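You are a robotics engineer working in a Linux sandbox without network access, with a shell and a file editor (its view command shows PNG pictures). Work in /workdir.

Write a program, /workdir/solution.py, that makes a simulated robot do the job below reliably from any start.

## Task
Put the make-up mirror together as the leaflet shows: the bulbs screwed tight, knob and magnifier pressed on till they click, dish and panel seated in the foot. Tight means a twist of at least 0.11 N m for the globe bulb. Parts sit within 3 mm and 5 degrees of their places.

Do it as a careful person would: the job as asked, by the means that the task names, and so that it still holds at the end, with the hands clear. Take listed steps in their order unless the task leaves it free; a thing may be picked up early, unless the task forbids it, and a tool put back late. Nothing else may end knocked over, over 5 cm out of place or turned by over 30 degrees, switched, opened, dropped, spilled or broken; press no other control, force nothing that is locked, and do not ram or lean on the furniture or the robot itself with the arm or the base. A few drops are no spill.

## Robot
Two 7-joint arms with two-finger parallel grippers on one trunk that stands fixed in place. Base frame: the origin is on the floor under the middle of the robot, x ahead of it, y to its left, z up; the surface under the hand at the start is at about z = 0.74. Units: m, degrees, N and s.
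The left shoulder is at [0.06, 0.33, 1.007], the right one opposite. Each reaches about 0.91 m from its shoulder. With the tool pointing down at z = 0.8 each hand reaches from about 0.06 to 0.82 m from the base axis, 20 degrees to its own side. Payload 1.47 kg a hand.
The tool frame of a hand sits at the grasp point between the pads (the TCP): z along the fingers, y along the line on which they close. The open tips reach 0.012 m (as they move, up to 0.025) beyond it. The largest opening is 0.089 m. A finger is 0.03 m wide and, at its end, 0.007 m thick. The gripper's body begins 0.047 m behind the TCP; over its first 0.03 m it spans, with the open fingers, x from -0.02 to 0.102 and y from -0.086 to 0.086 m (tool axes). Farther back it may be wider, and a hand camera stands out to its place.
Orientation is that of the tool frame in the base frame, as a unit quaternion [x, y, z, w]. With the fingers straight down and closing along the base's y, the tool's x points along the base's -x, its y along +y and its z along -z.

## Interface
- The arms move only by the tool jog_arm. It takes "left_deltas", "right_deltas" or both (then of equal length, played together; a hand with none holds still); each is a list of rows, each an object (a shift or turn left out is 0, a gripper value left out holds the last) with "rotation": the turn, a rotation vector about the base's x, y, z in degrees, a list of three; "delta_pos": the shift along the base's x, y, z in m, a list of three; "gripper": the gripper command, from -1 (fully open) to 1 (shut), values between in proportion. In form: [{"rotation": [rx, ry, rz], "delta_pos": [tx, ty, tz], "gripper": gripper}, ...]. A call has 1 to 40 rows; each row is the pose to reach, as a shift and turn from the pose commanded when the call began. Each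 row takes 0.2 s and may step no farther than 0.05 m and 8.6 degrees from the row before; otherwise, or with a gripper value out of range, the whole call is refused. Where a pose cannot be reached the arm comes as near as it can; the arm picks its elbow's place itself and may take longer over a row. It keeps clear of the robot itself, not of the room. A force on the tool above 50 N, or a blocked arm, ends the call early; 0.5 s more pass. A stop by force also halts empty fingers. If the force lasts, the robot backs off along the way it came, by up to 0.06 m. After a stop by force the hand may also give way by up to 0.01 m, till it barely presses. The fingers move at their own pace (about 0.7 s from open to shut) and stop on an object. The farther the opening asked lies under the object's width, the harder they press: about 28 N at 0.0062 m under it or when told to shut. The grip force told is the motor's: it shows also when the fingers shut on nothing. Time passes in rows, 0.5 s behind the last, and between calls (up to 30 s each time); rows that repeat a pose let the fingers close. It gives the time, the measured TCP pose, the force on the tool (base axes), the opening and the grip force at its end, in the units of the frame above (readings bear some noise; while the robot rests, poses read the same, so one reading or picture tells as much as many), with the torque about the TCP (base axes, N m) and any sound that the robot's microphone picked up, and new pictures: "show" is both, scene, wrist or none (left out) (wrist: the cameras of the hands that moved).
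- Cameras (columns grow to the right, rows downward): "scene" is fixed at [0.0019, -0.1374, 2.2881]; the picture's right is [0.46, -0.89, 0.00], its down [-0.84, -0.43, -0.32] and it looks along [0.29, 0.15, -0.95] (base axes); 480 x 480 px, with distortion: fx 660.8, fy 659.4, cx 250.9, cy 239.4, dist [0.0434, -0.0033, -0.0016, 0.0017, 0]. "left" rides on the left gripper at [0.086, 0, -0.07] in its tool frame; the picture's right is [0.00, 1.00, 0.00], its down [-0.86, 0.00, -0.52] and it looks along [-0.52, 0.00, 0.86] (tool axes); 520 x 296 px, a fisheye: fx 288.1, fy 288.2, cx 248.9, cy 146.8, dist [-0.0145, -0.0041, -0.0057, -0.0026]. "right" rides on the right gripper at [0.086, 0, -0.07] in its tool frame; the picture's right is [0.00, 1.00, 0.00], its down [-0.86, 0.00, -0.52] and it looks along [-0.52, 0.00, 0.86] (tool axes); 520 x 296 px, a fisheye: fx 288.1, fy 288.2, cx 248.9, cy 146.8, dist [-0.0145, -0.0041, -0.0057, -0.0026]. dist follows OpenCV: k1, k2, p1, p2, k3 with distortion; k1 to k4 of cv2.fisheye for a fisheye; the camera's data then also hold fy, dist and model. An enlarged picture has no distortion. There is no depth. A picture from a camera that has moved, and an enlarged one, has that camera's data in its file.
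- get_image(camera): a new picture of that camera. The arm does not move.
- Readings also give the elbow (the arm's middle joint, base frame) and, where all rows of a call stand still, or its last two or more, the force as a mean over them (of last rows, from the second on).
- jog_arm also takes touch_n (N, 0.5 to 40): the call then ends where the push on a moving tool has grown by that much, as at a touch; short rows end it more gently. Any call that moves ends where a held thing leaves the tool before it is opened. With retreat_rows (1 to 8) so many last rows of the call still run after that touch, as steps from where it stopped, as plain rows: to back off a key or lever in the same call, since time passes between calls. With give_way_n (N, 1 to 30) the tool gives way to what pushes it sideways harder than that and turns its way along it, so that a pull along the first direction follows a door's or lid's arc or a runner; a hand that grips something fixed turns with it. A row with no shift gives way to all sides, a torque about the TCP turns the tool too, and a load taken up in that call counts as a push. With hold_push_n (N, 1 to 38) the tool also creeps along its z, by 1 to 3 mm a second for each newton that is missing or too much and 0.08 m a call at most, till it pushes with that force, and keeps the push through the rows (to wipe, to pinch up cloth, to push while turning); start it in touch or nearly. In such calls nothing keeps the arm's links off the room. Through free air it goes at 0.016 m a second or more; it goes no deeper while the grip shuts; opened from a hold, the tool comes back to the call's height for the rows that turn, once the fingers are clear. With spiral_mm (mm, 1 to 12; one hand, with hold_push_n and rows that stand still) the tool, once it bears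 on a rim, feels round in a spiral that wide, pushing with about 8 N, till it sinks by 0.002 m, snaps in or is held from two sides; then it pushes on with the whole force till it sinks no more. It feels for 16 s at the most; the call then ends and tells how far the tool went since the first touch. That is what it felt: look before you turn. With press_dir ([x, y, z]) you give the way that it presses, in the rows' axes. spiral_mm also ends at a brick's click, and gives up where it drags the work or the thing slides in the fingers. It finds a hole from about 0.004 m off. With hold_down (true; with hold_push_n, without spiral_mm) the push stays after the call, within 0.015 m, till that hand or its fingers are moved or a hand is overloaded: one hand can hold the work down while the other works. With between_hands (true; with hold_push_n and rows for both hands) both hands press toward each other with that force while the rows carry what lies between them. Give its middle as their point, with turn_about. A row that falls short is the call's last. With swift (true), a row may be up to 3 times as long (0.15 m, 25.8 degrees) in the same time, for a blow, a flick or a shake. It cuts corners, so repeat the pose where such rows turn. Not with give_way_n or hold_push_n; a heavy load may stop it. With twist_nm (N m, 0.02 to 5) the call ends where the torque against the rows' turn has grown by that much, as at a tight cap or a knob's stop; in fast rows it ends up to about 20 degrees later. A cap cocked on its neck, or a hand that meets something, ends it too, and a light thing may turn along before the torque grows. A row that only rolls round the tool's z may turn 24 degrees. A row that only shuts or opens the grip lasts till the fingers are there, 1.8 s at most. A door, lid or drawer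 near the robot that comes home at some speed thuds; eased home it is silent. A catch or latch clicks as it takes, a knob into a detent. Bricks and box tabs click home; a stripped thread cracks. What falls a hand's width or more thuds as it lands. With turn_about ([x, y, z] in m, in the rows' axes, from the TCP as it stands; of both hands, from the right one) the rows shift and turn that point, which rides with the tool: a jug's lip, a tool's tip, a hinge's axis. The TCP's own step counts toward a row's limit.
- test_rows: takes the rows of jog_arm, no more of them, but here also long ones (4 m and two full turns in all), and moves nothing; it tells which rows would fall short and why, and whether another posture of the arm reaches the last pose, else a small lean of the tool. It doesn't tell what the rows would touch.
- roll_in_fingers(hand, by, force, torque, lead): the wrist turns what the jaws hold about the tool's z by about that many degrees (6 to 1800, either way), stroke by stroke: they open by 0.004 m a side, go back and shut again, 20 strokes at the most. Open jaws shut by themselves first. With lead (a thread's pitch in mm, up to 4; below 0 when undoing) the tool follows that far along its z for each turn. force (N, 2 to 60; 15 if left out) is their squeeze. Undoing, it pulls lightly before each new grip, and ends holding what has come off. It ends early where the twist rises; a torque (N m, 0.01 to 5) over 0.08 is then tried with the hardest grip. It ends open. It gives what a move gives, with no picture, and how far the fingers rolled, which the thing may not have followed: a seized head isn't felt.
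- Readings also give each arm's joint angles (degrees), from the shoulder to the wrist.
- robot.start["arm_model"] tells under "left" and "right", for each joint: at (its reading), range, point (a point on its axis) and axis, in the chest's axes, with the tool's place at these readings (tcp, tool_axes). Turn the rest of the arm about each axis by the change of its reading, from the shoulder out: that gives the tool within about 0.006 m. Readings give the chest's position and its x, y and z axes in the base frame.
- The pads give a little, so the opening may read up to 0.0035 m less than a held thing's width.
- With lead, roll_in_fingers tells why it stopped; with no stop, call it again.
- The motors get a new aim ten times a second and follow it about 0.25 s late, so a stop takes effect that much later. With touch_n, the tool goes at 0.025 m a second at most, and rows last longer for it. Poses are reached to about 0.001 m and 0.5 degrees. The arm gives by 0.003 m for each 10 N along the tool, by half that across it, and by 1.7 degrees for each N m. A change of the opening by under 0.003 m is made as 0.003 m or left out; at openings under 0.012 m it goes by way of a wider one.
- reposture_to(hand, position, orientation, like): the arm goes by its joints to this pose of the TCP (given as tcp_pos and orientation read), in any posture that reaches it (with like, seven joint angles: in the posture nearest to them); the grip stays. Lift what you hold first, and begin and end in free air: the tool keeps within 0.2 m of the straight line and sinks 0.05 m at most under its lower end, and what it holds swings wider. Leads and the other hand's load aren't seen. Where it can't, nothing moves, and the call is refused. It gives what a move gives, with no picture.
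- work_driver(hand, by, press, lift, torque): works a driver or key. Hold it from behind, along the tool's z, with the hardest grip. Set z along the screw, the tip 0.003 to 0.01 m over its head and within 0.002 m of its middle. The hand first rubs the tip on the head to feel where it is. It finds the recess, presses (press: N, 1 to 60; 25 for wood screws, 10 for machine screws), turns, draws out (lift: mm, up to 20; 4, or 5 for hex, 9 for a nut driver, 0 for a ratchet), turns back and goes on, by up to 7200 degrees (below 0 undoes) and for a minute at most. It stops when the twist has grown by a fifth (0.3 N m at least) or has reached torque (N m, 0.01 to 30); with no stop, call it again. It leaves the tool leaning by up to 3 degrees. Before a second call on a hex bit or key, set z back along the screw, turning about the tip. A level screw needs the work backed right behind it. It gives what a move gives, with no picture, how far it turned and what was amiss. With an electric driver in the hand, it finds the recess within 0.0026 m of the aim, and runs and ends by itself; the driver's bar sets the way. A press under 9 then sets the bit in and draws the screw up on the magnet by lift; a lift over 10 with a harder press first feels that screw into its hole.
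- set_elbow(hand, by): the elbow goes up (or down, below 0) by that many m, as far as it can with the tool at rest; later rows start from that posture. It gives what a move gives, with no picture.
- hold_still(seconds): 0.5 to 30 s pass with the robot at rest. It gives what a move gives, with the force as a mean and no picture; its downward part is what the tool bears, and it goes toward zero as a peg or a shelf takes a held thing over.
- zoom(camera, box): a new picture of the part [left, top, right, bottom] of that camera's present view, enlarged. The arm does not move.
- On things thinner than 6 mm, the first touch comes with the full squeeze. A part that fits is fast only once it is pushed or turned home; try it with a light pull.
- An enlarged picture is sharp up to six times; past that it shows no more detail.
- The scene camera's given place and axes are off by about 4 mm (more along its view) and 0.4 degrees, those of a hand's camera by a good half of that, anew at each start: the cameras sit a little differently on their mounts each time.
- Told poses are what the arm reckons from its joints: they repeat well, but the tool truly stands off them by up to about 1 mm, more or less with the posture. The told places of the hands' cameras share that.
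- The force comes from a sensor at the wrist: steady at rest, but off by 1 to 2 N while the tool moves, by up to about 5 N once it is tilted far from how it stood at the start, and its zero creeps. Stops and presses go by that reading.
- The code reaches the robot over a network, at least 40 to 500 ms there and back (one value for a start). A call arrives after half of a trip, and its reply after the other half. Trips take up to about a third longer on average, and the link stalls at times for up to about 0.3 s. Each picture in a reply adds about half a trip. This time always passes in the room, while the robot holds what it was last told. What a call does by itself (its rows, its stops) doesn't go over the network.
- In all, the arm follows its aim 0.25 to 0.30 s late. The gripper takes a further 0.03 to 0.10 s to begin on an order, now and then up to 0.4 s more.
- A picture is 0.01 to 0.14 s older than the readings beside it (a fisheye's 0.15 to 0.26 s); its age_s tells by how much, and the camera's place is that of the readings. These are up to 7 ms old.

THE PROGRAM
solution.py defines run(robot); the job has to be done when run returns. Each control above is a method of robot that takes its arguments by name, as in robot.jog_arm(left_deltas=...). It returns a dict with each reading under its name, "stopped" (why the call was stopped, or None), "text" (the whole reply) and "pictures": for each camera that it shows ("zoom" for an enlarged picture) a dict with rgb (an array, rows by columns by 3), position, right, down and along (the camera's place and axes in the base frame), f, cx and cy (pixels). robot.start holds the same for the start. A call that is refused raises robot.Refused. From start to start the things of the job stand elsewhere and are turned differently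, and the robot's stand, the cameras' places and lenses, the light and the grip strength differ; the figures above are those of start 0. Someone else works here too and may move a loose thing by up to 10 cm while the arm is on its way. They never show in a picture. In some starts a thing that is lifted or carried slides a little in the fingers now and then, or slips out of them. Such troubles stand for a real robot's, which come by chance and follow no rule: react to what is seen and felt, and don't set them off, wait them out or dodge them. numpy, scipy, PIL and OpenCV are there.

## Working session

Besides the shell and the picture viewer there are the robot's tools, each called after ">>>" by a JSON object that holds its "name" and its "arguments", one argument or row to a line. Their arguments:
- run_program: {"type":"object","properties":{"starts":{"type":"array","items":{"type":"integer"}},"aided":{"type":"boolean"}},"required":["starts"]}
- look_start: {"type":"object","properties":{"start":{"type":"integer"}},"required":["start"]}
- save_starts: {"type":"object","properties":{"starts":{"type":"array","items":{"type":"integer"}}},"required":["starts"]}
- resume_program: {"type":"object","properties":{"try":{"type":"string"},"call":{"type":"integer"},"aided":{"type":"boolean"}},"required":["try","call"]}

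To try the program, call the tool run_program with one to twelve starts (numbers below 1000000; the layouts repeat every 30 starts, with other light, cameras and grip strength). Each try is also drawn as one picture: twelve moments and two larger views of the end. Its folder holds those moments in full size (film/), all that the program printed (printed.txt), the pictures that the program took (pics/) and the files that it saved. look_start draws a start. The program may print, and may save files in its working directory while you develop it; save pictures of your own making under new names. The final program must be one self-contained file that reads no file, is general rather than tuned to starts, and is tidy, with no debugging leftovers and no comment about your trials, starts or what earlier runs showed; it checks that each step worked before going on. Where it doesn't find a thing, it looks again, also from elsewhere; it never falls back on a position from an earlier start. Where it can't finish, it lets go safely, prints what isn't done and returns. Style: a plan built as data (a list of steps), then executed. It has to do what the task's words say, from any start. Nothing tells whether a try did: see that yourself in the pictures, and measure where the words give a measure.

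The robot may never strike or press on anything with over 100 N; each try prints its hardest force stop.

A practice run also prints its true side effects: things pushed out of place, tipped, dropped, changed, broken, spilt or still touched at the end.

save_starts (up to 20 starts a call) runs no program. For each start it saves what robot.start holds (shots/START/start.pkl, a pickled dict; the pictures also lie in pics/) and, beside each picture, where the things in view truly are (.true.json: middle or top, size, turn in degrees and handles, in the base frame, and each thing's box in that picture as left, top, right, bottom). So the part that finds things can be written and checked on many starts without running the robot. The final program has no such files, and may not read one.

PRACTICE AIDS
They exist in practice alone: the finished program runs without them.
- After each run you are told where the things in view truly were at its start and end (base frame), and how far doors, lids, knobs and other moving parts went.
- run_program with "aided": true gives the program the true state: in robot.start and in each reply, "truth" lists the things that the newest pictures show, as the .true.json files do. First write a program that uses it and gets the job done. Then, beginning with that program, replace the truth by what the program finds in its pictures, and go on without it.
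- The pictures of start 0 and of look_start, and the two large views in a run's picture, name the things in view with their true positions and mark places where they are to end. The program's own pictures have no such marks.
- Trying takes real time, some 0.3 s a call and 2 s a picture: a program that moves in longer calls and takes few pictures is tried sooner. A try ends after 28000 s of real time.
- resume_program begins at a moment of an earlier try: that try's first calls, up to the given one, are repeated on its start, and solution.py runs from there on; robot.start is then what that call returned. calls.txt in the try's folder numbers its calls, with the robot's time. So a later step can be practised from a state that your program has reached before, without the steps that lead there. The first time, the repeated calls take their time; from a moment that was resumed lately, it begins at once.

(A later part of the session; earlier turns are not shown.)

View /workdir/runs/002_start1/pics/000_scene.png

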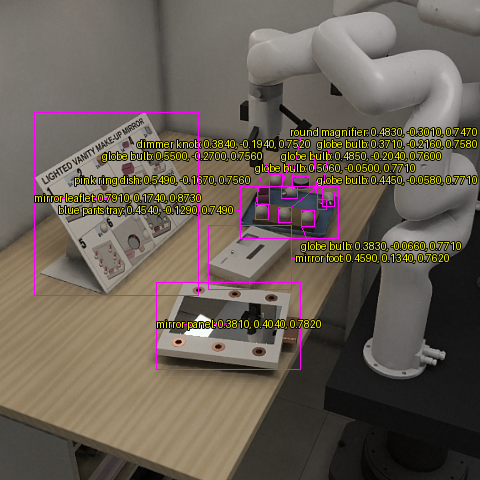

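```bash
cd /workdir; mkdir -p dev; cat > dev/sheet.py <<'E'
import pickle,sys,numpy as np,cv2,json
ims=[]
for s in range(20):
    d=pickle.load(open(f'shots/{s}/start.pkl','rb'))
    im=d['pictures']['scene']['rgb'].copy()
    cv2.putText(im,str(s),(5,25),0,0.9,(255,255,0),2)
    ims.append(im)
    p=d['pictures']['scene']
    print(s,p['position'],p['along'],p['f'],im.shape,d['left_tcp_pos'],d['right_tcp_pos'],d['chest position'],d['pictures']['left']['f'],d['pictures']['left']['rgb'].shape)
for k in range(0,20,12):
    g=ims[k:k+12]
    while len(g)%4: g.append(g[0]*0)
    cv2.imwrite(f'dev/sheet{k}.png',np.vstack([np.hstack(g[i:i+4]) for i in range(0,len(g),4)])[:,:,::-1])
for s in range(20):
    print('---',s)
    for t in json.load(open(f'shots/{s}/pics/000_scene.true.json'))['things']:
        print('  ',t['name'],t['centre'],t['size'],t['yaw'],t['tilt'],t['foot_top_z'])
E
python3 dev/sheet.py
```

```text
0 [ 1.9000e-03 -1.3740e-01  2.2881e+00] [ 0.2858  0.1478 -0.9468] 660.8 (480, 480, 3) [0.4363, 0.1551, 1.0555] [0.4366, -0.3081, 1.0593] [0.0, 0.0, 1.0069] 288.1 (296, 520, 3)
1 [-0.0615  1.3599  1.656 ] [ 0.3315 -0.7752 -0.5378] 660.8 (480, 480, 3) [0.4598, 0.0534, 0.9953] [0.3748, -0.2716, 1.0698] [-0.0002, -0.0002, 1.0071] 288.1 (296, 520, 3)
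2 [-0.0491  1.2027  1.8126] [ 0.3237 -0.6925 -0.6448] 660.8 (480, 480, 3) [0.38, 0.0944, 1.0761] [0.4063, -0.2218, 1.045] [0.0001, -0.0001, 1.0069] 288.1 (296, 520, 3)
3 [-0.0523  1.2121  1.8277] [ 0.3449 -0.6788 -0.6483] 660.8 (480, 480, 3) [0.4488, 0.1138, 1.0483] [0.4032, -0.2269, 1.0791] [0.0001, 0.0, 1.0069] 288.1 (296, 520, 3)
4 [ 0.0651 -0.3582  2.2335] [ 0.2433  0.2582 -0.9349] 660.8 (480, 480, 3) [0.4456, 0.1253, 1.0198] [0.5048, -0.358, 1.0137] [0.0, 0.0001, 1.0069] 288.1 (296, 520, 3)
5 [0.2303 1.4962 1.8262] [ 0.1589 -0.8222 -0.5465] 660.8 (480, 480, 3) [0.4623, -0.0293, 1.0499] [0.4292, -0.4757, 1.0745] [-0.0, -0.0002, 1.0069] 288.1 (296, 520, 3)
6 [-0.5212  1.8301  1.407 ] [ 0.4671 -0.8445 -0.2618] 660.8 (480, 480, 3) [0.4569, 0.0729, 1.0031] [0.4337, -0.3123, 1.0185] [-0.0001, 0.0001, 1.007] 288.1 (296, 520, 3)
7 [-0.3722  1.3494  1.655 ] [ 0.5129 -0.7129 -0.4783] 660.8 (480, 480, 3) [0.4267, 0.1792, 1.003] [0.3848, -0.2575, 1.0892] [-0.0, -0.0001, 1.0069] 288.1 (296, 520, 3)
8 [-0.1964  1.2972  1.7976] [ 0.3862 -0.694  -0.6077] 660.8 (480, 480, 3) [0.4483, 0.115, 1.0017] [0.401, -0.2312, 1.0779] [0.0002, -0.0001, 1.0072] 288.1 (296, 520, 3)
9 [-0.0335  0.0089  1.4904] [ 0.5193  0.0679 -0.8519] 204.2 (480, 480, 3) [0.463, -0.0189, 1.0586] [0.3767, -0.3416, 1.096] [0.0, 0.0, 1.007] 288.1 (296, 520, 3)
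10 [ 0.0805 -0.0074  2.3311] [ 0.2775  0.0359 -0.9601] 660.8 (480, 480, 3) [0.3844, 0.0743, 1.0986] [0.3605, -0.2905, 1.0895] [-0.0001, -0.0001, 1.007] 288.1 (296, 520, 3)
11 [0.3098 0.9995 1.9187] [ 0.148  -0.6164 -0.7734] 641.7 (480, 480, 3) [0.3714, 0.1245, 1.0717] [0.44, -0.3023, 1.0243] [0.0001, 0.0, 1.0069] 288.1 (296, 520, 3)
12 [-0.1578  1.1144  1.9539] [ 0.365  -0.6025 -0.7098] 660.8 (480, 480, 3) [0.3779, 0.1011, 1.0902] [0.3356, -0.2026, 1.0059] [0.0001, 0.0, 1.007] 288.1 (296, 520, 3)
13 [-0.104  1.303  1.677] [ 0.3395 -0.7638 -0.549 ] 660.8 (480, 480, 3) [0.4534, 0.095, 1.0518] [0.3912, -0.2478, 1.0692] [-0.0, 0.0001, 1.0071] 288.1 (296, 520, 3)
14 [-0.3769  0.365   2.3484] [ 0.5263 -0.2332 -0.8177] 660.8 (480, 480, 3) [0.3756, 0.11, 1.0885] [0.3921, -0.246, 1.0587] [0.0, 0.0001, 1.0069] 288.1 (296, 520, 3)
15 [-0.3607  1.8099  1.5281] [ 0.4058 -0.8491 -0.338 ] 660.8 (480, 480, 3) [0.4526, 0.0973, 1.0072] [0.419, -0.2937, 1.0492] [0.0, -0.0, 1.0069] 288.1 (296, 520, 3)
16 [-0.121  -0.2108  2.342 ] [ 0.3461  0.1417 -0.9274] 660.8 (480, 480, 3) [0.3897, 0.0367, 1.0488] [0.4919, -0.4397, 0.9979] [0.0001, -0.0001, 1.0071] 288.1 (296, 520, 3)
17 [-0.0219  0.0909  2.3399] [ 0.309  -0.0416 -0.9501] 660.8 (480, 480, 3) [0.4411, 0.1388, 1.058] [0.4145, -0.2063, 1.0199] [0.0001, 0.0001, 1.0069] 288.1 (296, 520, 3)
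18 [0.4242 1.1963 1.6281] [ 0.0984 -0.8095 -0.5788] 660.8 (480, 480, 3) [0.3896, 0.0441, 1.0828] [0.4832, -0.3645, 1.0059] [-0.0, -0.0002, 1.007] 288.1 (296, 520, 3)
19 [-0.0311  0.006   1.4927] [ 0.5496  0.0463 -0.8341] 202.7 (480, 480, 3) [0.3899, 0.043, 1.0783] [0.4391, -0.3042, 1.0205] [-0.0002, -0.0, 1.0072] 288.1 (296, 520, 3)
--- 0
   mirror foot [0.395, 0.127, 0.762] [0.2, 0.114, 0.044] -104.0 0 [0.74, 0.784]
   mirror panel [0.377, 0.424, 0.782] [0.22, 0.268, 0.025] -68.0 0 [0.77, 0.795]
   pink ring dish [0.362, -0.177, 0.756] [0.052, 0.034, 0.024] 0.0 0 [0.744, 0.768]
   globe bulb [0.312, -0.049, 0.771] [0.033, 0.033, 0.049] 90.0 0 [0.747, 0.796]
   globe bulb [0.374, -0.049, 0.771] [0.033, 0.033, 0.049] 90.0 0 [0.747, 0.796]
   globe bulb [0.436, -0.049, 0.771] [0.033, 0.033, 0.049] 90.0 0 [0.747, 0.796]
   globe bulb [0.539, -0.135, 0.756] [0.033, 0.033, 0.049] 175.0 90 [0.74, 0.773]
   globe bulb [0.433, -0.317, 0.756] [0.033, 0.033, 0.049] -161.0 90 [0.74, 0.773]
   globe bulb [0.436, -0.106, 0.771] [0.033, 0.033, 0.049] 90.0 0 [0.747, 0.796]
   dimmer knob [0.296, -0.177, 0.752] [0.025, 0.025, 0.017] 90.0 0 [0.744, 0.761]
   round magnifier [0.449, -0.189, 0.751] [0.052, 0.052, 0.014] -53.0 0 [0.744, 0.758]
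   mirror leaflet [0.73, 0.202, 0.873] [0.42, 0.193, 0.265] -85.0 0 [0.74, 1.005]
   blue parts tray [0.374, -0.121, 0.749] [0.215, 0.23, 0.018] -90.0 0 [0.74, 0.758]
   foam mirror rest [0.39, 0.43, 0.755] [0.14, 0.18, 0.03] -68.0 0 [0.74, 0.77]
--- 1
   mirror foot [0.459, 0.134, 0.762] [0.2, 0.114, 0.044] 82.0 0 [0.74, 0.784]
   mirror panel [0.381, 0.404, 0.782] [0.22, 0.268, 0.025] -76.0 0 [0.77, 0.795]
   pink ring dish [0.549, -0.167, 0.756] [0.052, 0.034, 0.024] 111.0 0 [0.744, 0.768]
   globe bulb [0.383, -0.066, 0.771] [0.033, 0.033, 0.049] 98.0 0 [0.747, 0.796]
   globe bulb [0.445, -0.058, 0.771] [0.033, 0.033, 0.049] 98.0 0 [0.747, 0.796]
   globe bulb [0.506, -0.05, 0.771] [0.033, 0.033, 0.049] 98.0 0 [0.747, 0.796]
   globe bulb [0.485, -0.204, 0.76] [0.033, 0.033, 0.049] 96.0 90 [0.744, 0.777]
   globe bulb [0.55, -0.27, 0.756] [0.033, 0.033, 0.049] -100.0 90 [0.74, 0.773]
   globe bulb [0.371, -0.216, 0.758] [0.033, 0.033, 0.049] 85.0 71 [0.731, 0.785]
   dimmer knob [0.384, -0.194, 0.752] [0.025, 0.025, 0.017] 97.0 0 [0.744, 0.761]
   round magnifier [0.483, -0.301, 0.747] [0.052, 0.052, 0.014] 172.0 0 [0.74, 0.754]
   blue parts tray [0.454, -0.129, 0.749] [0.215, 0.23, 0.018] -82.0 0 [0.74, 0.758]
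   mirror leaflet [0.791, 0.174, 0.873] [0.42, 0.193, 0.265] -93.0 0 [0.74, 1.005]
   foam mirror rest [0.395, 0.408, 0.755] [0.14, 0.18, 0.03] -76.0 0 [0.74, 0.77]
--- 2
   mirror foot [0.415, 0.155, 0.762] [0.2, 0.114, 0.044] 173.0 0 [0.74, 0.784]
   mirror panel [0.425, 0.371, 0.782] [0.22, 0.268, 0.025] -92.0 0 [0.77, 0.795]
   pink ring dish [0.543, -0.112, 0.752] [0.052, 0.034, 0.024] 103.0 0 [0.74, 0.764]
   globe bulb [0.325, -0.035, 0.771] [0.033, 0.033, 0.049] 87.0 0 [0.747, 0.796]
   globe bulb [0.387, -0.038, 0.771] [0.033, 0.033, 0.049] 87.0 0 [0.747, 0.796]
   globe bulb [0.449, -0.042, 0.771] [0.033, 0.033, 0.049] 87.0 0 [0.747, 0.796]
   globe bulb [0.357, -0.171, 0.76] [0.033, 0.033, 0.049] -80.0 90 [0.744, 0.777]
   globe bulb [0.334, -0.273, 0.756] [0.033, 0.033, 0.049] 136.0 90 [0.74, 0.773]
   globe bulb [0.383, -0.096, 0.771] [0.033, 0.033, 0.049] -109.0 0 [0.747, 0.796]
   dimmer knob [0.302, -0.162, 0.752] [0.025, 0.025, 0.017] 87.0 0 [0.744, 0.761]
   round magnifier [0.446, -0.17, 0.751] [0.052, 0.052, 0.014] 87.0 0 [0.744, 0.758]
   blue parts tray [0.383, -0.11, 0.749] [0.215, 0.23, 0.018] -93.0 0 [0.74, 0.758]
   mirror leaflet [0.715, 0.177, 0.873] [0.42, 0.193, 0.265] -96.0 0 [0.74, 1.005]
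   foam mirror rest [0.439, 0.37, 0.755] [0.14, 0.18, 0.03] -92.0 0 [0.74, 0.77]
--- 3
   mirror foot [0.46, 0.117, 0.762] [0.2, 0.114, 0.044] -131.0 0 [0.74, 0.784]
   mirror panel [0.535, 0.366, 0.782] [0.22, 0.268, 0.025] -87.0 0 [0.77, 0.795]
   pink ring dish [0.606, -0.258, 0.752] [0.052, 0.034, 0.024] -158.0 0 [0.74, 0.764]
   globe bulb [0.436, -0.053, 0.771] [0.033, 0.033, 0.049] 90.0 0 [0.747, 0.796]
   globe bulb [0.498, -0.053, 0.771] [0.033, 0.033, 0.049] 90.0 0 [0.747, 0.796]
   globe bulb [0.56, -0.053, 0.771] [0.033, 0.033, 0.049] 90.0 0 [0.747, 0.796]
   globe bulb [0.637, -0.18, 0.756] [0.033, 0.033, 0.049] 96.0 90 [0.74, 0.773]
   globe bulb [0.568, -0.154, 0.76] [0.033, 0.033, 0.049] 158.0 90 [0.744, 0.777]
   globe bulb [0.47, -0.184, 0.76] [0.033, 0.033, 0.049] -8.0 90 [0.744, 0.777]
   dimmer knob [0.42, -0.181, 0.752] [0.025, 0.025, 0.017] 90.0 0 [0.744, 0.761]
   round magnifier [0.48, -0.296, 0.747] [0.052, 0.052, 0.014] 15.0 0 [0.74, 0.754]
   blue parts tray [0.498, -0.125, 0.749] [0.215, 0.23, 0.018] -90.0 0 [0.74, 0.758]
   mirror leaflet [0.82, 0.099, 0.873] [0.42, 0.193, 0.265] -98.0 0 [0.74, 1.005]
--- 4
   mirror foot [0.463, 0.131, 0.762] [0.2, 0.114, 0.044] -73.0 0 [0.74, 0.784]
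   mirror panel [0.424, 0.408, 0.782] [0.22, 0.268, 0.025] -108.0 0 [0.77, 0.795]
   pink ring dish [0.573, -0.257, 0.752] [0.052, 0.034, 0.024] 58.0 0 [0.74, 0.764]
   globe bulb [0.386, -0.053, 0.771] [0.033, 0.033, 0.049] 90.0 0 [0.747, 0.796]
   globe bulb [0.448, -0.053, 0.771] [0.033, 0.033, 0.049] 90.0 0 [0.747, 0.796]
   globe bulb [0.51, -0.053, 0.771] [0.033, 0.033, 0.049] 90.0 0 [0.747, 0.796]
   globe bulb [0.619, -0.069, 0.754] [0.033, 0.033, 0.049] -33.0 71 [0.727, 0.781]
   globe bulb [0.417, -0.171, 0.761] [0.033, 0.033, 0.049] -92.0 90 [0.742, 0.779]
   globe bulb [0.424, -0.319, 0.757] [0.033, 0.033, 0.049] 69.0 90 [0.736, 0.777]
   dimmer knob [0.37, -0.181, 0.752] [0.025, 0.025, 0.017] 90.0 0 [0.744, 0.761]
   round magnifier [0.514, -0.181, 0.751] [0.052, 0.052, 0.014] 90.0 0 [0.744, 0.758]
   blue parts tray [0.448, -0.125, 0.749] [0.215, 0.23, 0.018] -90.0 0 [0.74, 0.758]
   mirror leaflet [0.764, 0.072, 0.873] [0.42, 0.193, 0.265] -80.0 0 [0.74, 1.005]
   foam mirror rest [0.437, 0.403, 0.755] [0.14, 0.18, 0.03] -108.0 0 [0.74, 0.77]
--- 5
   mirror foot [0.482, -0.005, 0.762] [0.2, 0.114, 0.044] 20.0 0 [0.74, 0.784]
   mirror panel [0.502, 0.262, 0.782] [0.22, 0.268, 0.025] -73.0 0 [0.77, 0.795]
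   pink ring dish [0.646, -0.195, 0.752] [0.052, 0.034, 0.024] -32.0 0 [0.74, 0.764]
   globe bulb [0.436, -0.153, 0.771] [0.033, 0.033, 0.049] 90.0 0 [0.747, 0.796]
   globe bulb [0.498, -0.153, 0.771] [0.033, 0.033, 0.049] 90.0 0 [0.747, 0.796]
   globe bulb [0.56, -0.153, 0.771] [0.033, 0.033, 0.049] 90.0 0 [0.747, 0.796]
   globe bulb [0.472, -0.251, 0.76] [0.033, 0.033, 0.049] -37.0 90 [0.744, 0.777]
   globe bulb [0.492, -0.376, 0.754] [0.033, 0.033, 0.049] -99.0 71 [0.727, 0.781]
   globe bulb [0.41, -0.383, 0.754] [0.033, 0.033, 0.049] -93.0 71 [0.724, 0.785]
   dimmer knob [0.42, -0.281, 0.752] [0.025, 0.025, 0.017] 90.0 0 [0.744, 0.761]
   round magnifier [0.554, -0.409, 0.747] [0.052, 0.052, 0.014] 92.0 0 [0.74, 0.754]
   blue parts tray [0.498, -0.225, 0.749] [0.215, 0.23, 0.018] -90.0 0 [0.74, 0.758]
   foam mirror rest [0.515, 0.266, 0.755] [0.14, 0.18, 0.03] -73.0 0 [0.74, 0.77]
   mirror leaflet [0.834, -0.016, 0.873] [0.42, 0.193, 0.265] -103.0 0 [0.74, 1.005]
--- 6
   mirror foot [0.464, 0.086, 0.762] [0.2, 0.114, 0.044] 30.0 0 [0.74, 0.784]
   mirror panel [0.432, 0.344, 0.782] [0.22, 0.268, 0.025] -103.0 0 [0.77, 0.795]
   pink ring dish [0.507, -0.222, 0.756] [0.052, 0.034, 0.024] 102.0 0 [0.744, 0.768]
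   globe bulb [0.386, -0.103, 0.771] [0.033, 0.033, 0.049] 90.0 0 [0.747, 0.796]
   globe bulb [0.448, -0.103, 0.771] [0.033, 0.033, 0.049] 90.0 0 [0.747, 0.796]
   globe bulb [0.51, -0.103, 0.771] [0.033, 0.033, 0.049] 90.0 0 [0.747, 0.796]
   globe bulb [0.386, -0.16, 0.771] [0.033, 0.033, 0.049] 90.0 0 [0.747, 0.796]
   globe bulb [0.406, -0.328, 0.756] [0.033, 0.033, 0.049] -38.0 90 [0.74, 0.773]
   globe bulb [0.428, -0.238, 0.76] [0.033, 0.033, 0.049] 102.0 90 [0.744, 0.777]
   dimmer knob [0.37, -0.231, 0.752] [0.025, 0.025, 0.017] 90.0 0 [0.744, 0.761]
   round magnifier [0.592, -0.258, 0.747] [0.052, 0.052, 0.014] -97.0 0 [0.74, 0.754]
   blue parts tray [0.448, -0.175, 0.749] [0.215, 0.23, 0.018] -90.0 0 [0.74, 0.758]
   mirror leaflet [0.758, 0.055, 0.873] [0.42, 0.193, 0.265] -83.0 0 [0.74, 1.005]
   foam mirror rest [0.446, 0.341, 0.755] [0.14, 0.18, 0.03] -103.0 0 [0.74, 0.77]
--- 7
   mirror foot [0.612, 0.186, 0.762] [0.2, 0.114, 0.044] 2.0 0 [0.74, 0.784]
   mirror panel [0.508, 0.398, 0.782] [0.22, 0.268, 0.025] -96.0 0 [0.77, 0.795]
   pink ring dish [0.565, -0.158, 0.756] [0.052, 0.034, 0.024] -39.0 0 [0.744, 0.768]
   globe bulb [0.474, -0.042, 0.771] [0.033, 0.033, 0.049] 94.0 0 [0.747, 0.796]
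   globe bulb [0.536, -0.037, 0.771] [0.033, 0.033, 0.049] 94.0 0 [0.747, 0.796]
   globe bulb [0.597, -0.032, 0.771] [0.033, 0.033, 0.049] 94.0 0 [0.747, 0.796]
   globe bulb [0.478, -0.099, 0.771] [0.033, 0.033, 0.049] 94.0 0 [0.747, 0.796]
   globe bulb [0.59, -0.274, 0.756] [0.033, 0.033, 0.049] -100.0 90 [0.74, 0.773]
   globe bulb [0.634, -0.142, 0.76] [0.033, 0.033, 0.049] 117.0 90 [0.744, 0.777]
   dimmer knob [0.468, -0.171, 0.752] [0.025, 0.025, 0.017] 94.0 0 [0.744, 0.761]
   round magnifier [0.504, -0.29, 0.747] [0.052, 0.052, 0.014] -26.0 0 [0.74, 0.754]
   foam mirror rest [0.522, 0.397, 0.755] [0.14, 0.18, 0.03] -96.0 0 [0.74, 0.77]
   blue parts tray [0.541, -0.109, 0.749] [0.215, 0.23, 0.018] -86.0 0 [0.74, 0.758]
--- 8
   mirror foot [0.392, 0.128, 0.762] [0.2, 0.114, 0.044] -132.0 0 [0.74, 0.784]
   mirror panel [0.425, 0.43, 0.782] [0.22, 0.268, 0.025] -76.0 0 [0.77, 0.795]
   pink ring dish [0.386, -0.181, 0.756] [0.052, 0.034, 0.024] 0.0 0 [0.744, 0.768]
   globe bulb [0.336, -0.053, 0.771] [0.033, 0.033, 0.049] 90.0 0 [0.747, 0.796]
   globe bulb [0.398, -0.053, 0.771] [0.033, 0.033, 0.049] 90.0 0 [0.747, 0.796]
   globe bulb [0.46, -0.053, 0.771] [0.033, 0.033, 0.049] 90.0 0 [0.747, 0.796]
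   globe bulb [0.491, -0.272, 0.756] [0.033, 0.033, 0.049] 36.0 90 [0.74, 0.773]
   globe bulb [0.398, -0.11, 0.771] [0.033, 0.033, 0.049] 90.0 0 [0.747, 0.796]
   globe bulb [0.46, -0.11, 0.771] [0.033, 0.033, 0.049] 90.0 0 [0.747, 0.796]
   dimmer knob [0.32, -0.181, 0.752] [0.025, 0.025, 0.017] 90.0 0 [0.744, 0.761]
   round magnifier [0.544, -0.14, 0.747] [0.052, 0.052, 0.014] -13.0 0 [0.74, 0.754]
   mirror leaflet [0.722, 0.193, 0.873] [0.42, 0.193, 0.265] -83.0 0 [0.74, 1.005]
   blue parts tray [0.398, -0.125, 0.749] [0.215, 0.23, 0.018] -90.0 0 [0.74, 0.758]
   foam mirror rest [0.438, 0.434, 0.755] [0.14, 0.18, 0.03] -76.0 0 [0.74, 0.77]
--- 9
   mirror foot [0.369, 0.09, 0.762] [0.2, 0.114, 0.044] -85.0 0 [0.74, 0.784]
   mirror panel [0.367, 0.348, 0.782] [0.22, 0.268, 0.025] -91.0 0 [0.77, 0.795]
   pink ring dish [0.418, -0.365, 0.752] [0.052, 0.034, 0.024] -116.0 0 [0.74, 0.764]
   globe bulb [0.336, -0.103, 0.771] [0.033, 0.033, 0.049] 90.0 0 [0.747, 0.796]
   globe bulb [0.398, -0.103, 0.771] [0.033, 0.033, 0.049] 90.0 0 [0.747, 0.796]
   globe bulb [0.46, -0.103, 0.771] [0.033, 0.033, 0.049] 90.0 0 [0.747, 0.796]
   globe bulb [0.539, -0.255, 0.756] [0.033, 0.033, 0.049] -131.0 90 [0.74, 0.773]
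   globe bulb [0.514, -0.324, 0.756] [0.033, 0.033, 0.049] 12.0 90 [0.74, 0.773]
   globe bulb [0.396, -0.311, 0.754] [0.033, 0.033, 0.049] -109.0 71 [0.731, 0.778]
   dimmer knob [0.32, -0.231, 0.752] [0.025, 0.025, 0.017] 90.0 0 [0.744, 0.761]
   round magnifier [0.41, -0.224, 0.751] [0.052, 0.052, 0.014] 97.0 0 [0.744, 0.758]
   mirror leaflet [0.708, 0.012, 0.873] [0.42, 0.193, 0.265] -83.0 0 [0.74, 1.005]
   blue parts tray [0.398, -0.175, 0.749] [0.215, 0.23, 0.018] -90.0 0 [0.74, 0.758]
--- 10
   mirror foot [0.476, 0.074, 0.762] [0.2, 0.114, 0.044] 153.0 0 [0.74, 0.784]
   mirror panel [0.516, 0.335, 0.782] [0.22, 0.268, 0.025] -87.0 0 [0.77, 0.795]
   pink ring dish [0.509, -0.231, 0.756] [0.052, 0.034, 0.024] 44.0 0 [0.744, 0.768]
   globe bulb [0.436, -0.103, 0.771] [0.033, 0.033, 0.049] 90.0 0 [0.747, 0.796]
   globe bulb [0.498, -0.103, 0.771] [0.033, 0.033, 0.049] 90.0 0 [0.747, 0.796]
   globe bulb [0.56, -0.103, 0.771] [0.033, 0.033, 0.049] 90.0 0 [0.747, 0.796]
   globe bulb [0.436, -0.16, 0.771] [0.033, 0.033, 0.049] 90.0 0 [0.747, 0.796]
   globe bulb [0.568, -0.224, 0.758] [0.033, 0.033, 0.049] 157.0 71 [0.731, 0.785]
   globe bulb [0.636, -0.171, 0.756] [0.033, 0.033, 0.049] -97.0 90 [0.74, 0.773]
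   dimmer knob [0.42, -0.231, 0.752] [0.025, 0.025, 0.017] 90.0 0 [0.744, 0.761]
   round magnifier [0.572, -0.344, 0.747] [0.052, 0.052, 0.014] -140.0 0 [0.74, 0.754]
   blue parts tray [0.498, -0.175, 0.749] [0.215, 0.23, 0.018] -90.0 0 [0.74, 0.758]
--- 11
   mirror foot [0.489, 0.15, 0.762] [0.2, 0.114, 0.044] 24.0 0 [0.74, 0.784]
   mirror panel [0.442, 0.394, 0.782] [0.22, 0.268, 0.025] -85.0 0 [0.77, 0.795]
   pink ring dish [0.601, -0.272, 0.752] [0.052, 0.034, 0.024] 62.0 0 [0.74, 0.764]
   globe bulb [0.436, -0.053, 0.771] [0.033, 0.033, 0.049] 90.0 0 [0.747, 0.796]
   globe bulb [0.498, -0.053, 0.771] [0.033, 0.033, 0.049] 90.0 0 [0.747, 0.796]
   globe bulb [0.56, -0.053, 0.771] [0.033, 0.033, 0.049] 90.0 0 [0.747, 0.796]
   globe bulb [0.436, -0.11, 0.771] [0.033, 0.033, 0.049] 90.0 0 [0.747, 0.796]
   globe bulb [0.474, -0.183, 0.76] [0.033, 0.033, 0.049] -166.0 90 [0.744, 0.777]
   globe bulb [0.548, -0.27, 0.754] [0.033, 0.033, 0.049] -71.0 71 [0.727, 0.781]
   dimmer knob [0.42, -0.181, 0.752] [0.025, 0.025, 0.017] 90.0 0 [0.744, 0.761]
   round magnifier [0.641, -0.141, 0.747] [0.052, 0.052, 0.014] 73.0 0 [0.74, 0.754]
   blue parts tray [0.498, -0.125, 0.749] [0.215, 0.23, 0.018] -90.0 0 [0.74, 0.758]
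   foam mirror rest [0.456, 0.395, 0.755] [0.14, 0.18, 0.03] -85.0 0 [0.74, 0.77]
--- 12
   mirror foot [0.549, 0.16, 0.762] [0.2, 0.114, 0.044] 159.0 0 [0.74, 0.784]
   mirror panel [0.528, 0.42, 0.782] [0.22, 0.268, 0.025] -82.0 0 [0.77, 0.795]
   pink ring dish [0.497, -0.299, 0.752] [0.052, 0.034, 0.024] -116.0 0 [0.74, 0.764]
   globe bulb [0.473, -0.046, 0.771] [0.033, 0.033, 0.049] 91.0 0 [0.747, 0.796]
   globe bulb [0.535, -0.045, 0.771] [0.033, 0.033, 0.049] 91.0 0 [0.747, 0.796]
   globe bulb [0.597, -0.044, 0.771] [0.033, 0.033, 0.049] 91.0 0 [0.747, 0.796]
   globe bulb [0.474, -0.103, 0.771] [0.033, 0.033, 0.049] 91.0 0 [0.747, 0.796]
   globe bulb [0.691, -0.17, 0.756] [0.033, 0.033, 0.049] -45.0 90 [0.74, 0.773]
   globe bulb [0.587, -0.17, 0.76] [0.033, 0.033, 0.049] -179.0 90 [0.744, 0.777]
   dimmer knob [0.46, -0.174, 0.752] [0.025, 0.025, 0.017] 91.0 0 [0.744, 0.761]
   round magnifier [0.574, -0.278, 0.747] [0.052, 0.052, 0.014] 114.0 0 [0.74, 0.754]
   blue parts tray [0.536, -0.117, 0.749] [0.215, 0.23, 0.018] -89.0 0 [0.74, 0.758]
--- 13
   mirror foot [0.428, 0.143, 0.762] [0.2, 0.114, 0.044] 173.0 0 [0.74, 0.784]
   mirror panel [0.37, 0.377, 0.782] [0.22, 0.268, 0.025] -77.0 0 [0.77, 0.795]
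   pink ring dish [0.452, -0.306, 0.752] [0.052, 0.034, 0.024] 123.0 0 [0.74, 0.764]
   globe bulb [0.321, -0.043, 0.771] [0.033, 0.033, 0.049] 92.0 0 [0.747, 0.796]
   globe bulb [0.383, -0.04, 0.771] [0.033, 0.033, 0.049] 92.0 0 [0.747, 0.796]
   globe bulb [0.445, -0.037, 0.771] [0.033, 0.033, 0.049] 92.0 0 [0.747, 0.796]
   globe bulb [0.337, -0.279, 0.756] [0.033, 0.033, 0.049] -49.0 90 [0.74, 0.773]
   globe bulb [0.386, -0.097, 0.771] [0.033, 0.033, 0.049] 92.0 0 [0.747, 0.796]
   globe bulb [0.379, -0.165, 0.76] [0.033, 0.033, 0.049] -166.0 90 [0.744, 0.777]
   dimmer knob [0.311, -0.171, 0.752] [0.025, 0.025, 0.017] 92.0 0 [0.744, 0.761]
   round magnifier [0.537, -0.089, 0.747] [0.052, 0.052, 0.014] -94.0 0 [0.74, 0.754]
   mirror leaflet [0.711, 0.129, 0.873] [0.42, 0.193, 0.265] -88.0 0 [0.74, 1.005]
   blue parts tray [0.386, -0.112, 0.749] [0.215, 0.23, 0.018] -88.0 0 [0.74, 0.758]
--- 14
   mirror foot [0.53, 0.122, 0.762] [0.2, 0.114, 0.044] -46.0 0 [0.74, 0.784]
   mirror panel [0.561, 0.361, 0.782] [0.22, 0.268, 0.025] -91.0 0 [0.77, 0.795]
   pink ring dish [0.536, -0.181, 0.756] [0.052, 0.034, 0.024] 0.0 0 [0.744, 0.768]
   globe bulb [0.486, -0.053, 0.771] [0.033, 0.033, 0.049] 90.0 0 [0.747, 0.796]
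   globe bulb [0.548, -0.053, 0.771] [0.033, 0.033, 0.049] 90.0 0 [0.747, 0.796]
   globe bulb [0.61, -0.053, 0.771] [0.033, 0.033, 0.049] 90.0 0 [0.747, 0.796]
   globe bulb [0.603, -0.286, 0.756] [0.033, 0.033, 0.049] 35.0 90 [0.74, 0.773]
   globe bulb [0.496, -0.317, 0.756] [0.033, 0.033, 0.049] -99.0 90 [0.74, 0.773]
   globe bulb [0.649, -0.115, 0.768] [0.033, 0.033, 0.049] 102.0 0 [0.744, 0.793]
   dimmer knob [0.47, -0.181, 0.752] [0.025, 0.025, 0.017] 90.0 0 [0.744, 0.761]
   round magnifier [0.614, -0.181, 0.751] [0.052, 0.052, 0.014] 90.0 0 [0.744, 0.758]
   blue parts tray [0.548, -0.125, 0.749] [0.215, 0.23, 0.018] -90.0 0 [0.74, 0.758]
--- 15
   mirror foot [0.362, 0.183, 0.762] [0.2, 0.114, 0.044] 7.0 0 [0.74, 0.784]
   mirror panel [0.371, 0.41, 0.782] [0.22, 0.268, 0.025] -87.0 0 [0.77, 0.795]
   pink ring dish [0.379, -0.17, 0.756] [0.052, 0.034, 0.024] 3.0 0 [0.744, 0.768]
   globe bulb [0.323, -0.045, 0.771] [0.033, 0.033, 0.049] 93.0 0 [0.747, 0.796]
   globe bulb [0.385, -0.042, 0.771] [0.033, 0.033, 0.049] 93.0 0 [0.747, 0.796]
   globe bulb [0.447, -0.039, 0.771] [0.033, 0.033, 0.049] 93.0 0 [0.747, 0.796]
   globe bulb [0.331, -0.139, 0.76] [0.033, 0.033, 0.049] -86.0 90 [0.74, 0.78]
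   globe bulb [0.388, -0.099, 0.771] [0.033, 0.033, 0.049] 93.0 0 [0.747, 0.796]
   globe bulb [0.389, -0.306, 0.756] [0.033, 0.033, 0.049] 31.0 90 [0.74, 0.773]
   dimmer knob [0.313, -0.173, 0.752] [0.025, 0.025, 0.017] 93.0 0 [0.744, 0.761]
   round magnifier [0.467, -0.146, 0.751] [0.052, 0.052, 0.014] 60.0 0 [0.744, 0.758]
   mirror leaflet [0.697, 0.173, 0.873] [0.42, 0.193, 0.265] -89.0 0 [0.74, 1.005]
   blue parts tray [0.388, -0.114, 0.749] [0.215, 0.23, 0.018] -87.0 0 [0.74, 0.758]
   foam mirror rest [0.385, 0.411, 0.755] [0.14, 0.18, 0.03] -87.0 0 [0.74, 0.77]
--- 16
   mirror foot [0.449, 0.044, 0.762] [0.2, 0.114, 0.044] 12.0 0 [0.74, 0.784]
   mirror panel [0.384, 0.34, 0.782] [0.22, 0.268, 0.025] -98.0 0 [0.77, 0.795]
   pink ring dish [0.323, -0.316, 0.752] [0.052, 0.034, 0.024] 62.0 0 [0.74, 0.764]
   globe bulb [0.336, -0.103, 0.771] [0.033, 0.033, 0.049] 90.0 0 [0.747, 0.796]
   globe bulb [0.398, -0.103, 0.771] [0.033, 0.033, 0.049] 90.0 0 [0.747, 0.796]
   globe bulb [0.46, -0.103, 0.771] [0.033, 0.033, 0.049] 90.0 0 [0.747, 0.796]
   globe bulb [0.398, -0.247, 0.76] [0.033, 0.033, 0.049] 111.0 90 [0.74, 0.78]
   globe bulb [0.531, -0.181, 0.757] [0.033, 0.033, 0.049] -43.0 97 [0.734, 0.78]
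   globe bulb [0.403, -0.317, 0.756] [0.033, 0.033, 0.049] 18.0 90 [0.74, 0.773]
   dimmer knob [0.32, -0.231, 0.752] [0.025, 0.025, 0.017] 90.0 0 [0.744, 0.761]
   round magnifier [0.464, -0.231, 0.751] [0.052, 0.052, 0.014] 90.0 0 [0.744, 0.758]
   blue parts tray [0.398, -0.175, 0.749] [0.215, 0.23, 0.018] -90.0 0 [0.74, 0.758]
   mirror leaflet [0.745, 0.048, 0.873] [0.42, 0.193, 0.265] -80.0 0 [0.74, 1.005]
--- 17
   mirror foot [0.481, 0.143, 0.762] [0.2, 0.114, 0.044] 44.0 0 [0.74, 0.784]
   mirror panel [0.423, 0.411, 0.782] [0.22, 0.268, 0.025] -85.0 0 [0.77, 0.795]
   pink ring dish [0.594, -0.109, 0.752] [0.052, 0.034, 0.024] -28.0 0 [0.74, 0.764]
   globe bulb [0.378, -0.062, 0.771] [0.033, 0.033, 0.049] 85.0 0 [0.747, 0.796]
   globe bulb [0.44, -0.067, 0.771] [0.033, 0.033, 0.049] 85.0 0 [0.747, 0.796]
   globe bulb [0.501, -0.072, 0.771] [0.033, 0.033, 0.049] 85.0 0 [0.747, 0.796]
   globe bulb [0.373, -0.119, 0.771] [0.033, 0.033, 0.049] 85.0 0 [0.747, 0.796]
   globe bulb [0.358, -0.282, 0.756] [0.033, 0.033, 0.049] -102.0 90 [0.736, 0.776]
   globe bulb [0.497, -0.129, 0.771] [0.033, 0.033, 0.049] 85.0 0 [0.747, 0.796]
   dimmer knob [0.352, -0.189, 0.752] [0.025, 0.025, 0.017] 85.0 0 [0.744, 0.761]
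   round magnifier [0.466, -0.193, 0.751] [0.052, 0.052, 0.014] -35.0 0 [0.744, 0.758]
   blue parts tray [0.434, -0.139, 0.749] [0.215, 0.23, 0.018] -95.0 0 [0.74, 0.758]
   foam mirror rest [0.437, 0.412, 0.755] [0.14, 0.18, 0.03] -85.0 0 [0.74, 0.77]
   mirror leaflet [0.779, 0.065, 0.873] [0.42, 0.193, 0.265] -79.0 0 [0.74, 1.005]
--- 18
   mirror foot [0.543, 0.098, 0.762] [0.2, 0.114, 0.044] -157.0 0 [0.74, 0.784]
   mirror panel [0.5, 0.361, 0.782] [0.22, 0.268, 0.025] -83.0 0 [0.77, 0.795]
   pink ring dish [0.593, -0.35, 0.752] [0.052, 0.034, 0.024] 29.0 0 [0.74, 0.764]
   globe bulb [0.481, -0.094, 0.771] [0.033, 0.033, 0.049] 89.0 0 [0.747, 0.796]
   globe bulb [0.543, -0.095, 0.771] [0.033, 0.033, 0.049] 89.0 0 [0.747, 0.796]
   globe bulb [0.605, -0.097, 0.771] [0.033, 0.033, 0.049] 89.0 0 [0.747, 0.796]
   globe bulb [0.518, -0.324, 0.756] [0.033, 0.033, 0.049] 10.0 90 [0.74, 0.773]
   globe bulb [0.605, -0.194, 0.76] [0.033, 0.033, 0.049] -33.0 90 [0.744, 0.777]
   globe bulb [0.695, -0.3, 0.756] [0.033, 0.033, 0.049] 56.0 90 [0.74, 0.773]
   dimmer knob [0.463, -0.222, 0.752] [0.025, 0.025, 0.017] 89.0 0 [0.744, 0.761]
   round magnifier [0.694, -0.163, 0.747] [0.052, 0.052, 0.014] -146.0 0 [0.74, 0.754]
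   blue parts tray [0.542, -0.167, 0.749] [0.215, 0.23, 0.018] -91.0 0 [0.74, 0.758]
--- 19
   mirror foot [0.42, 0.052, 0.762] [0.2, 0.114, 0.044] 10.0 0 [0.74, 0.784]
   mirror panel [0.442, 0.312, 0.782] [0.22, 0.268, 0.025] -86.0 0 [0.77, 0.795]
   pink ring dish [0.43, -0.221, 0.756] [0.052, 0.034, 0.024] 4.0 0 [0.744, 0.768]
   globe bulb [0.37, -0.098, 0.771] [0.033, 0.033, 0.049] 94.0 0 [0.747, 0.796]
   globe bulb [0.432, -0.093, 0.771] [0.033, 0.033, 0.049] 94.0 0 [0.747, 0.796]
   globe bulb [0.494, -0.088, 0.771] [0.033, 0.033, 0.049] 94.0 0 [0.747, 0.796]
   globe bulb [0.496, -0.218, 0.76] [0.033, 0.033, 0.049] -101.0 90 [0.744, 0.777]
   globe bulb [0.531, -0.307, 0.756] [0.033, 0.033, 0.049] -169.0 90 [0.74, 0.773]
   globe bulb [0.375, -0.154, 0.771] [0.033, 0.033, 0.049] -35.0 0 [0.747, 0.796]
   dimmer knob [0.364, -0.226, 0.752] [0.025, 0.025, 0.017] 94.0 0 [0.744, 0.761]
   round magnifier [0.436, -0.299, 0.747] [0.052, 0.052, 0.014] 28.0 0 [0.74, 0.754]
   blue parts tray [0.437, -0.164, 0.749] [0.215, 0.23, 0.018] -86.0 0 [0.74, 0.758]
   foam mirror rest [0.456, 0.313, 0.755] [0.14, 0.18, 0.03] -86.0 0 [0.74, 0.77]
```

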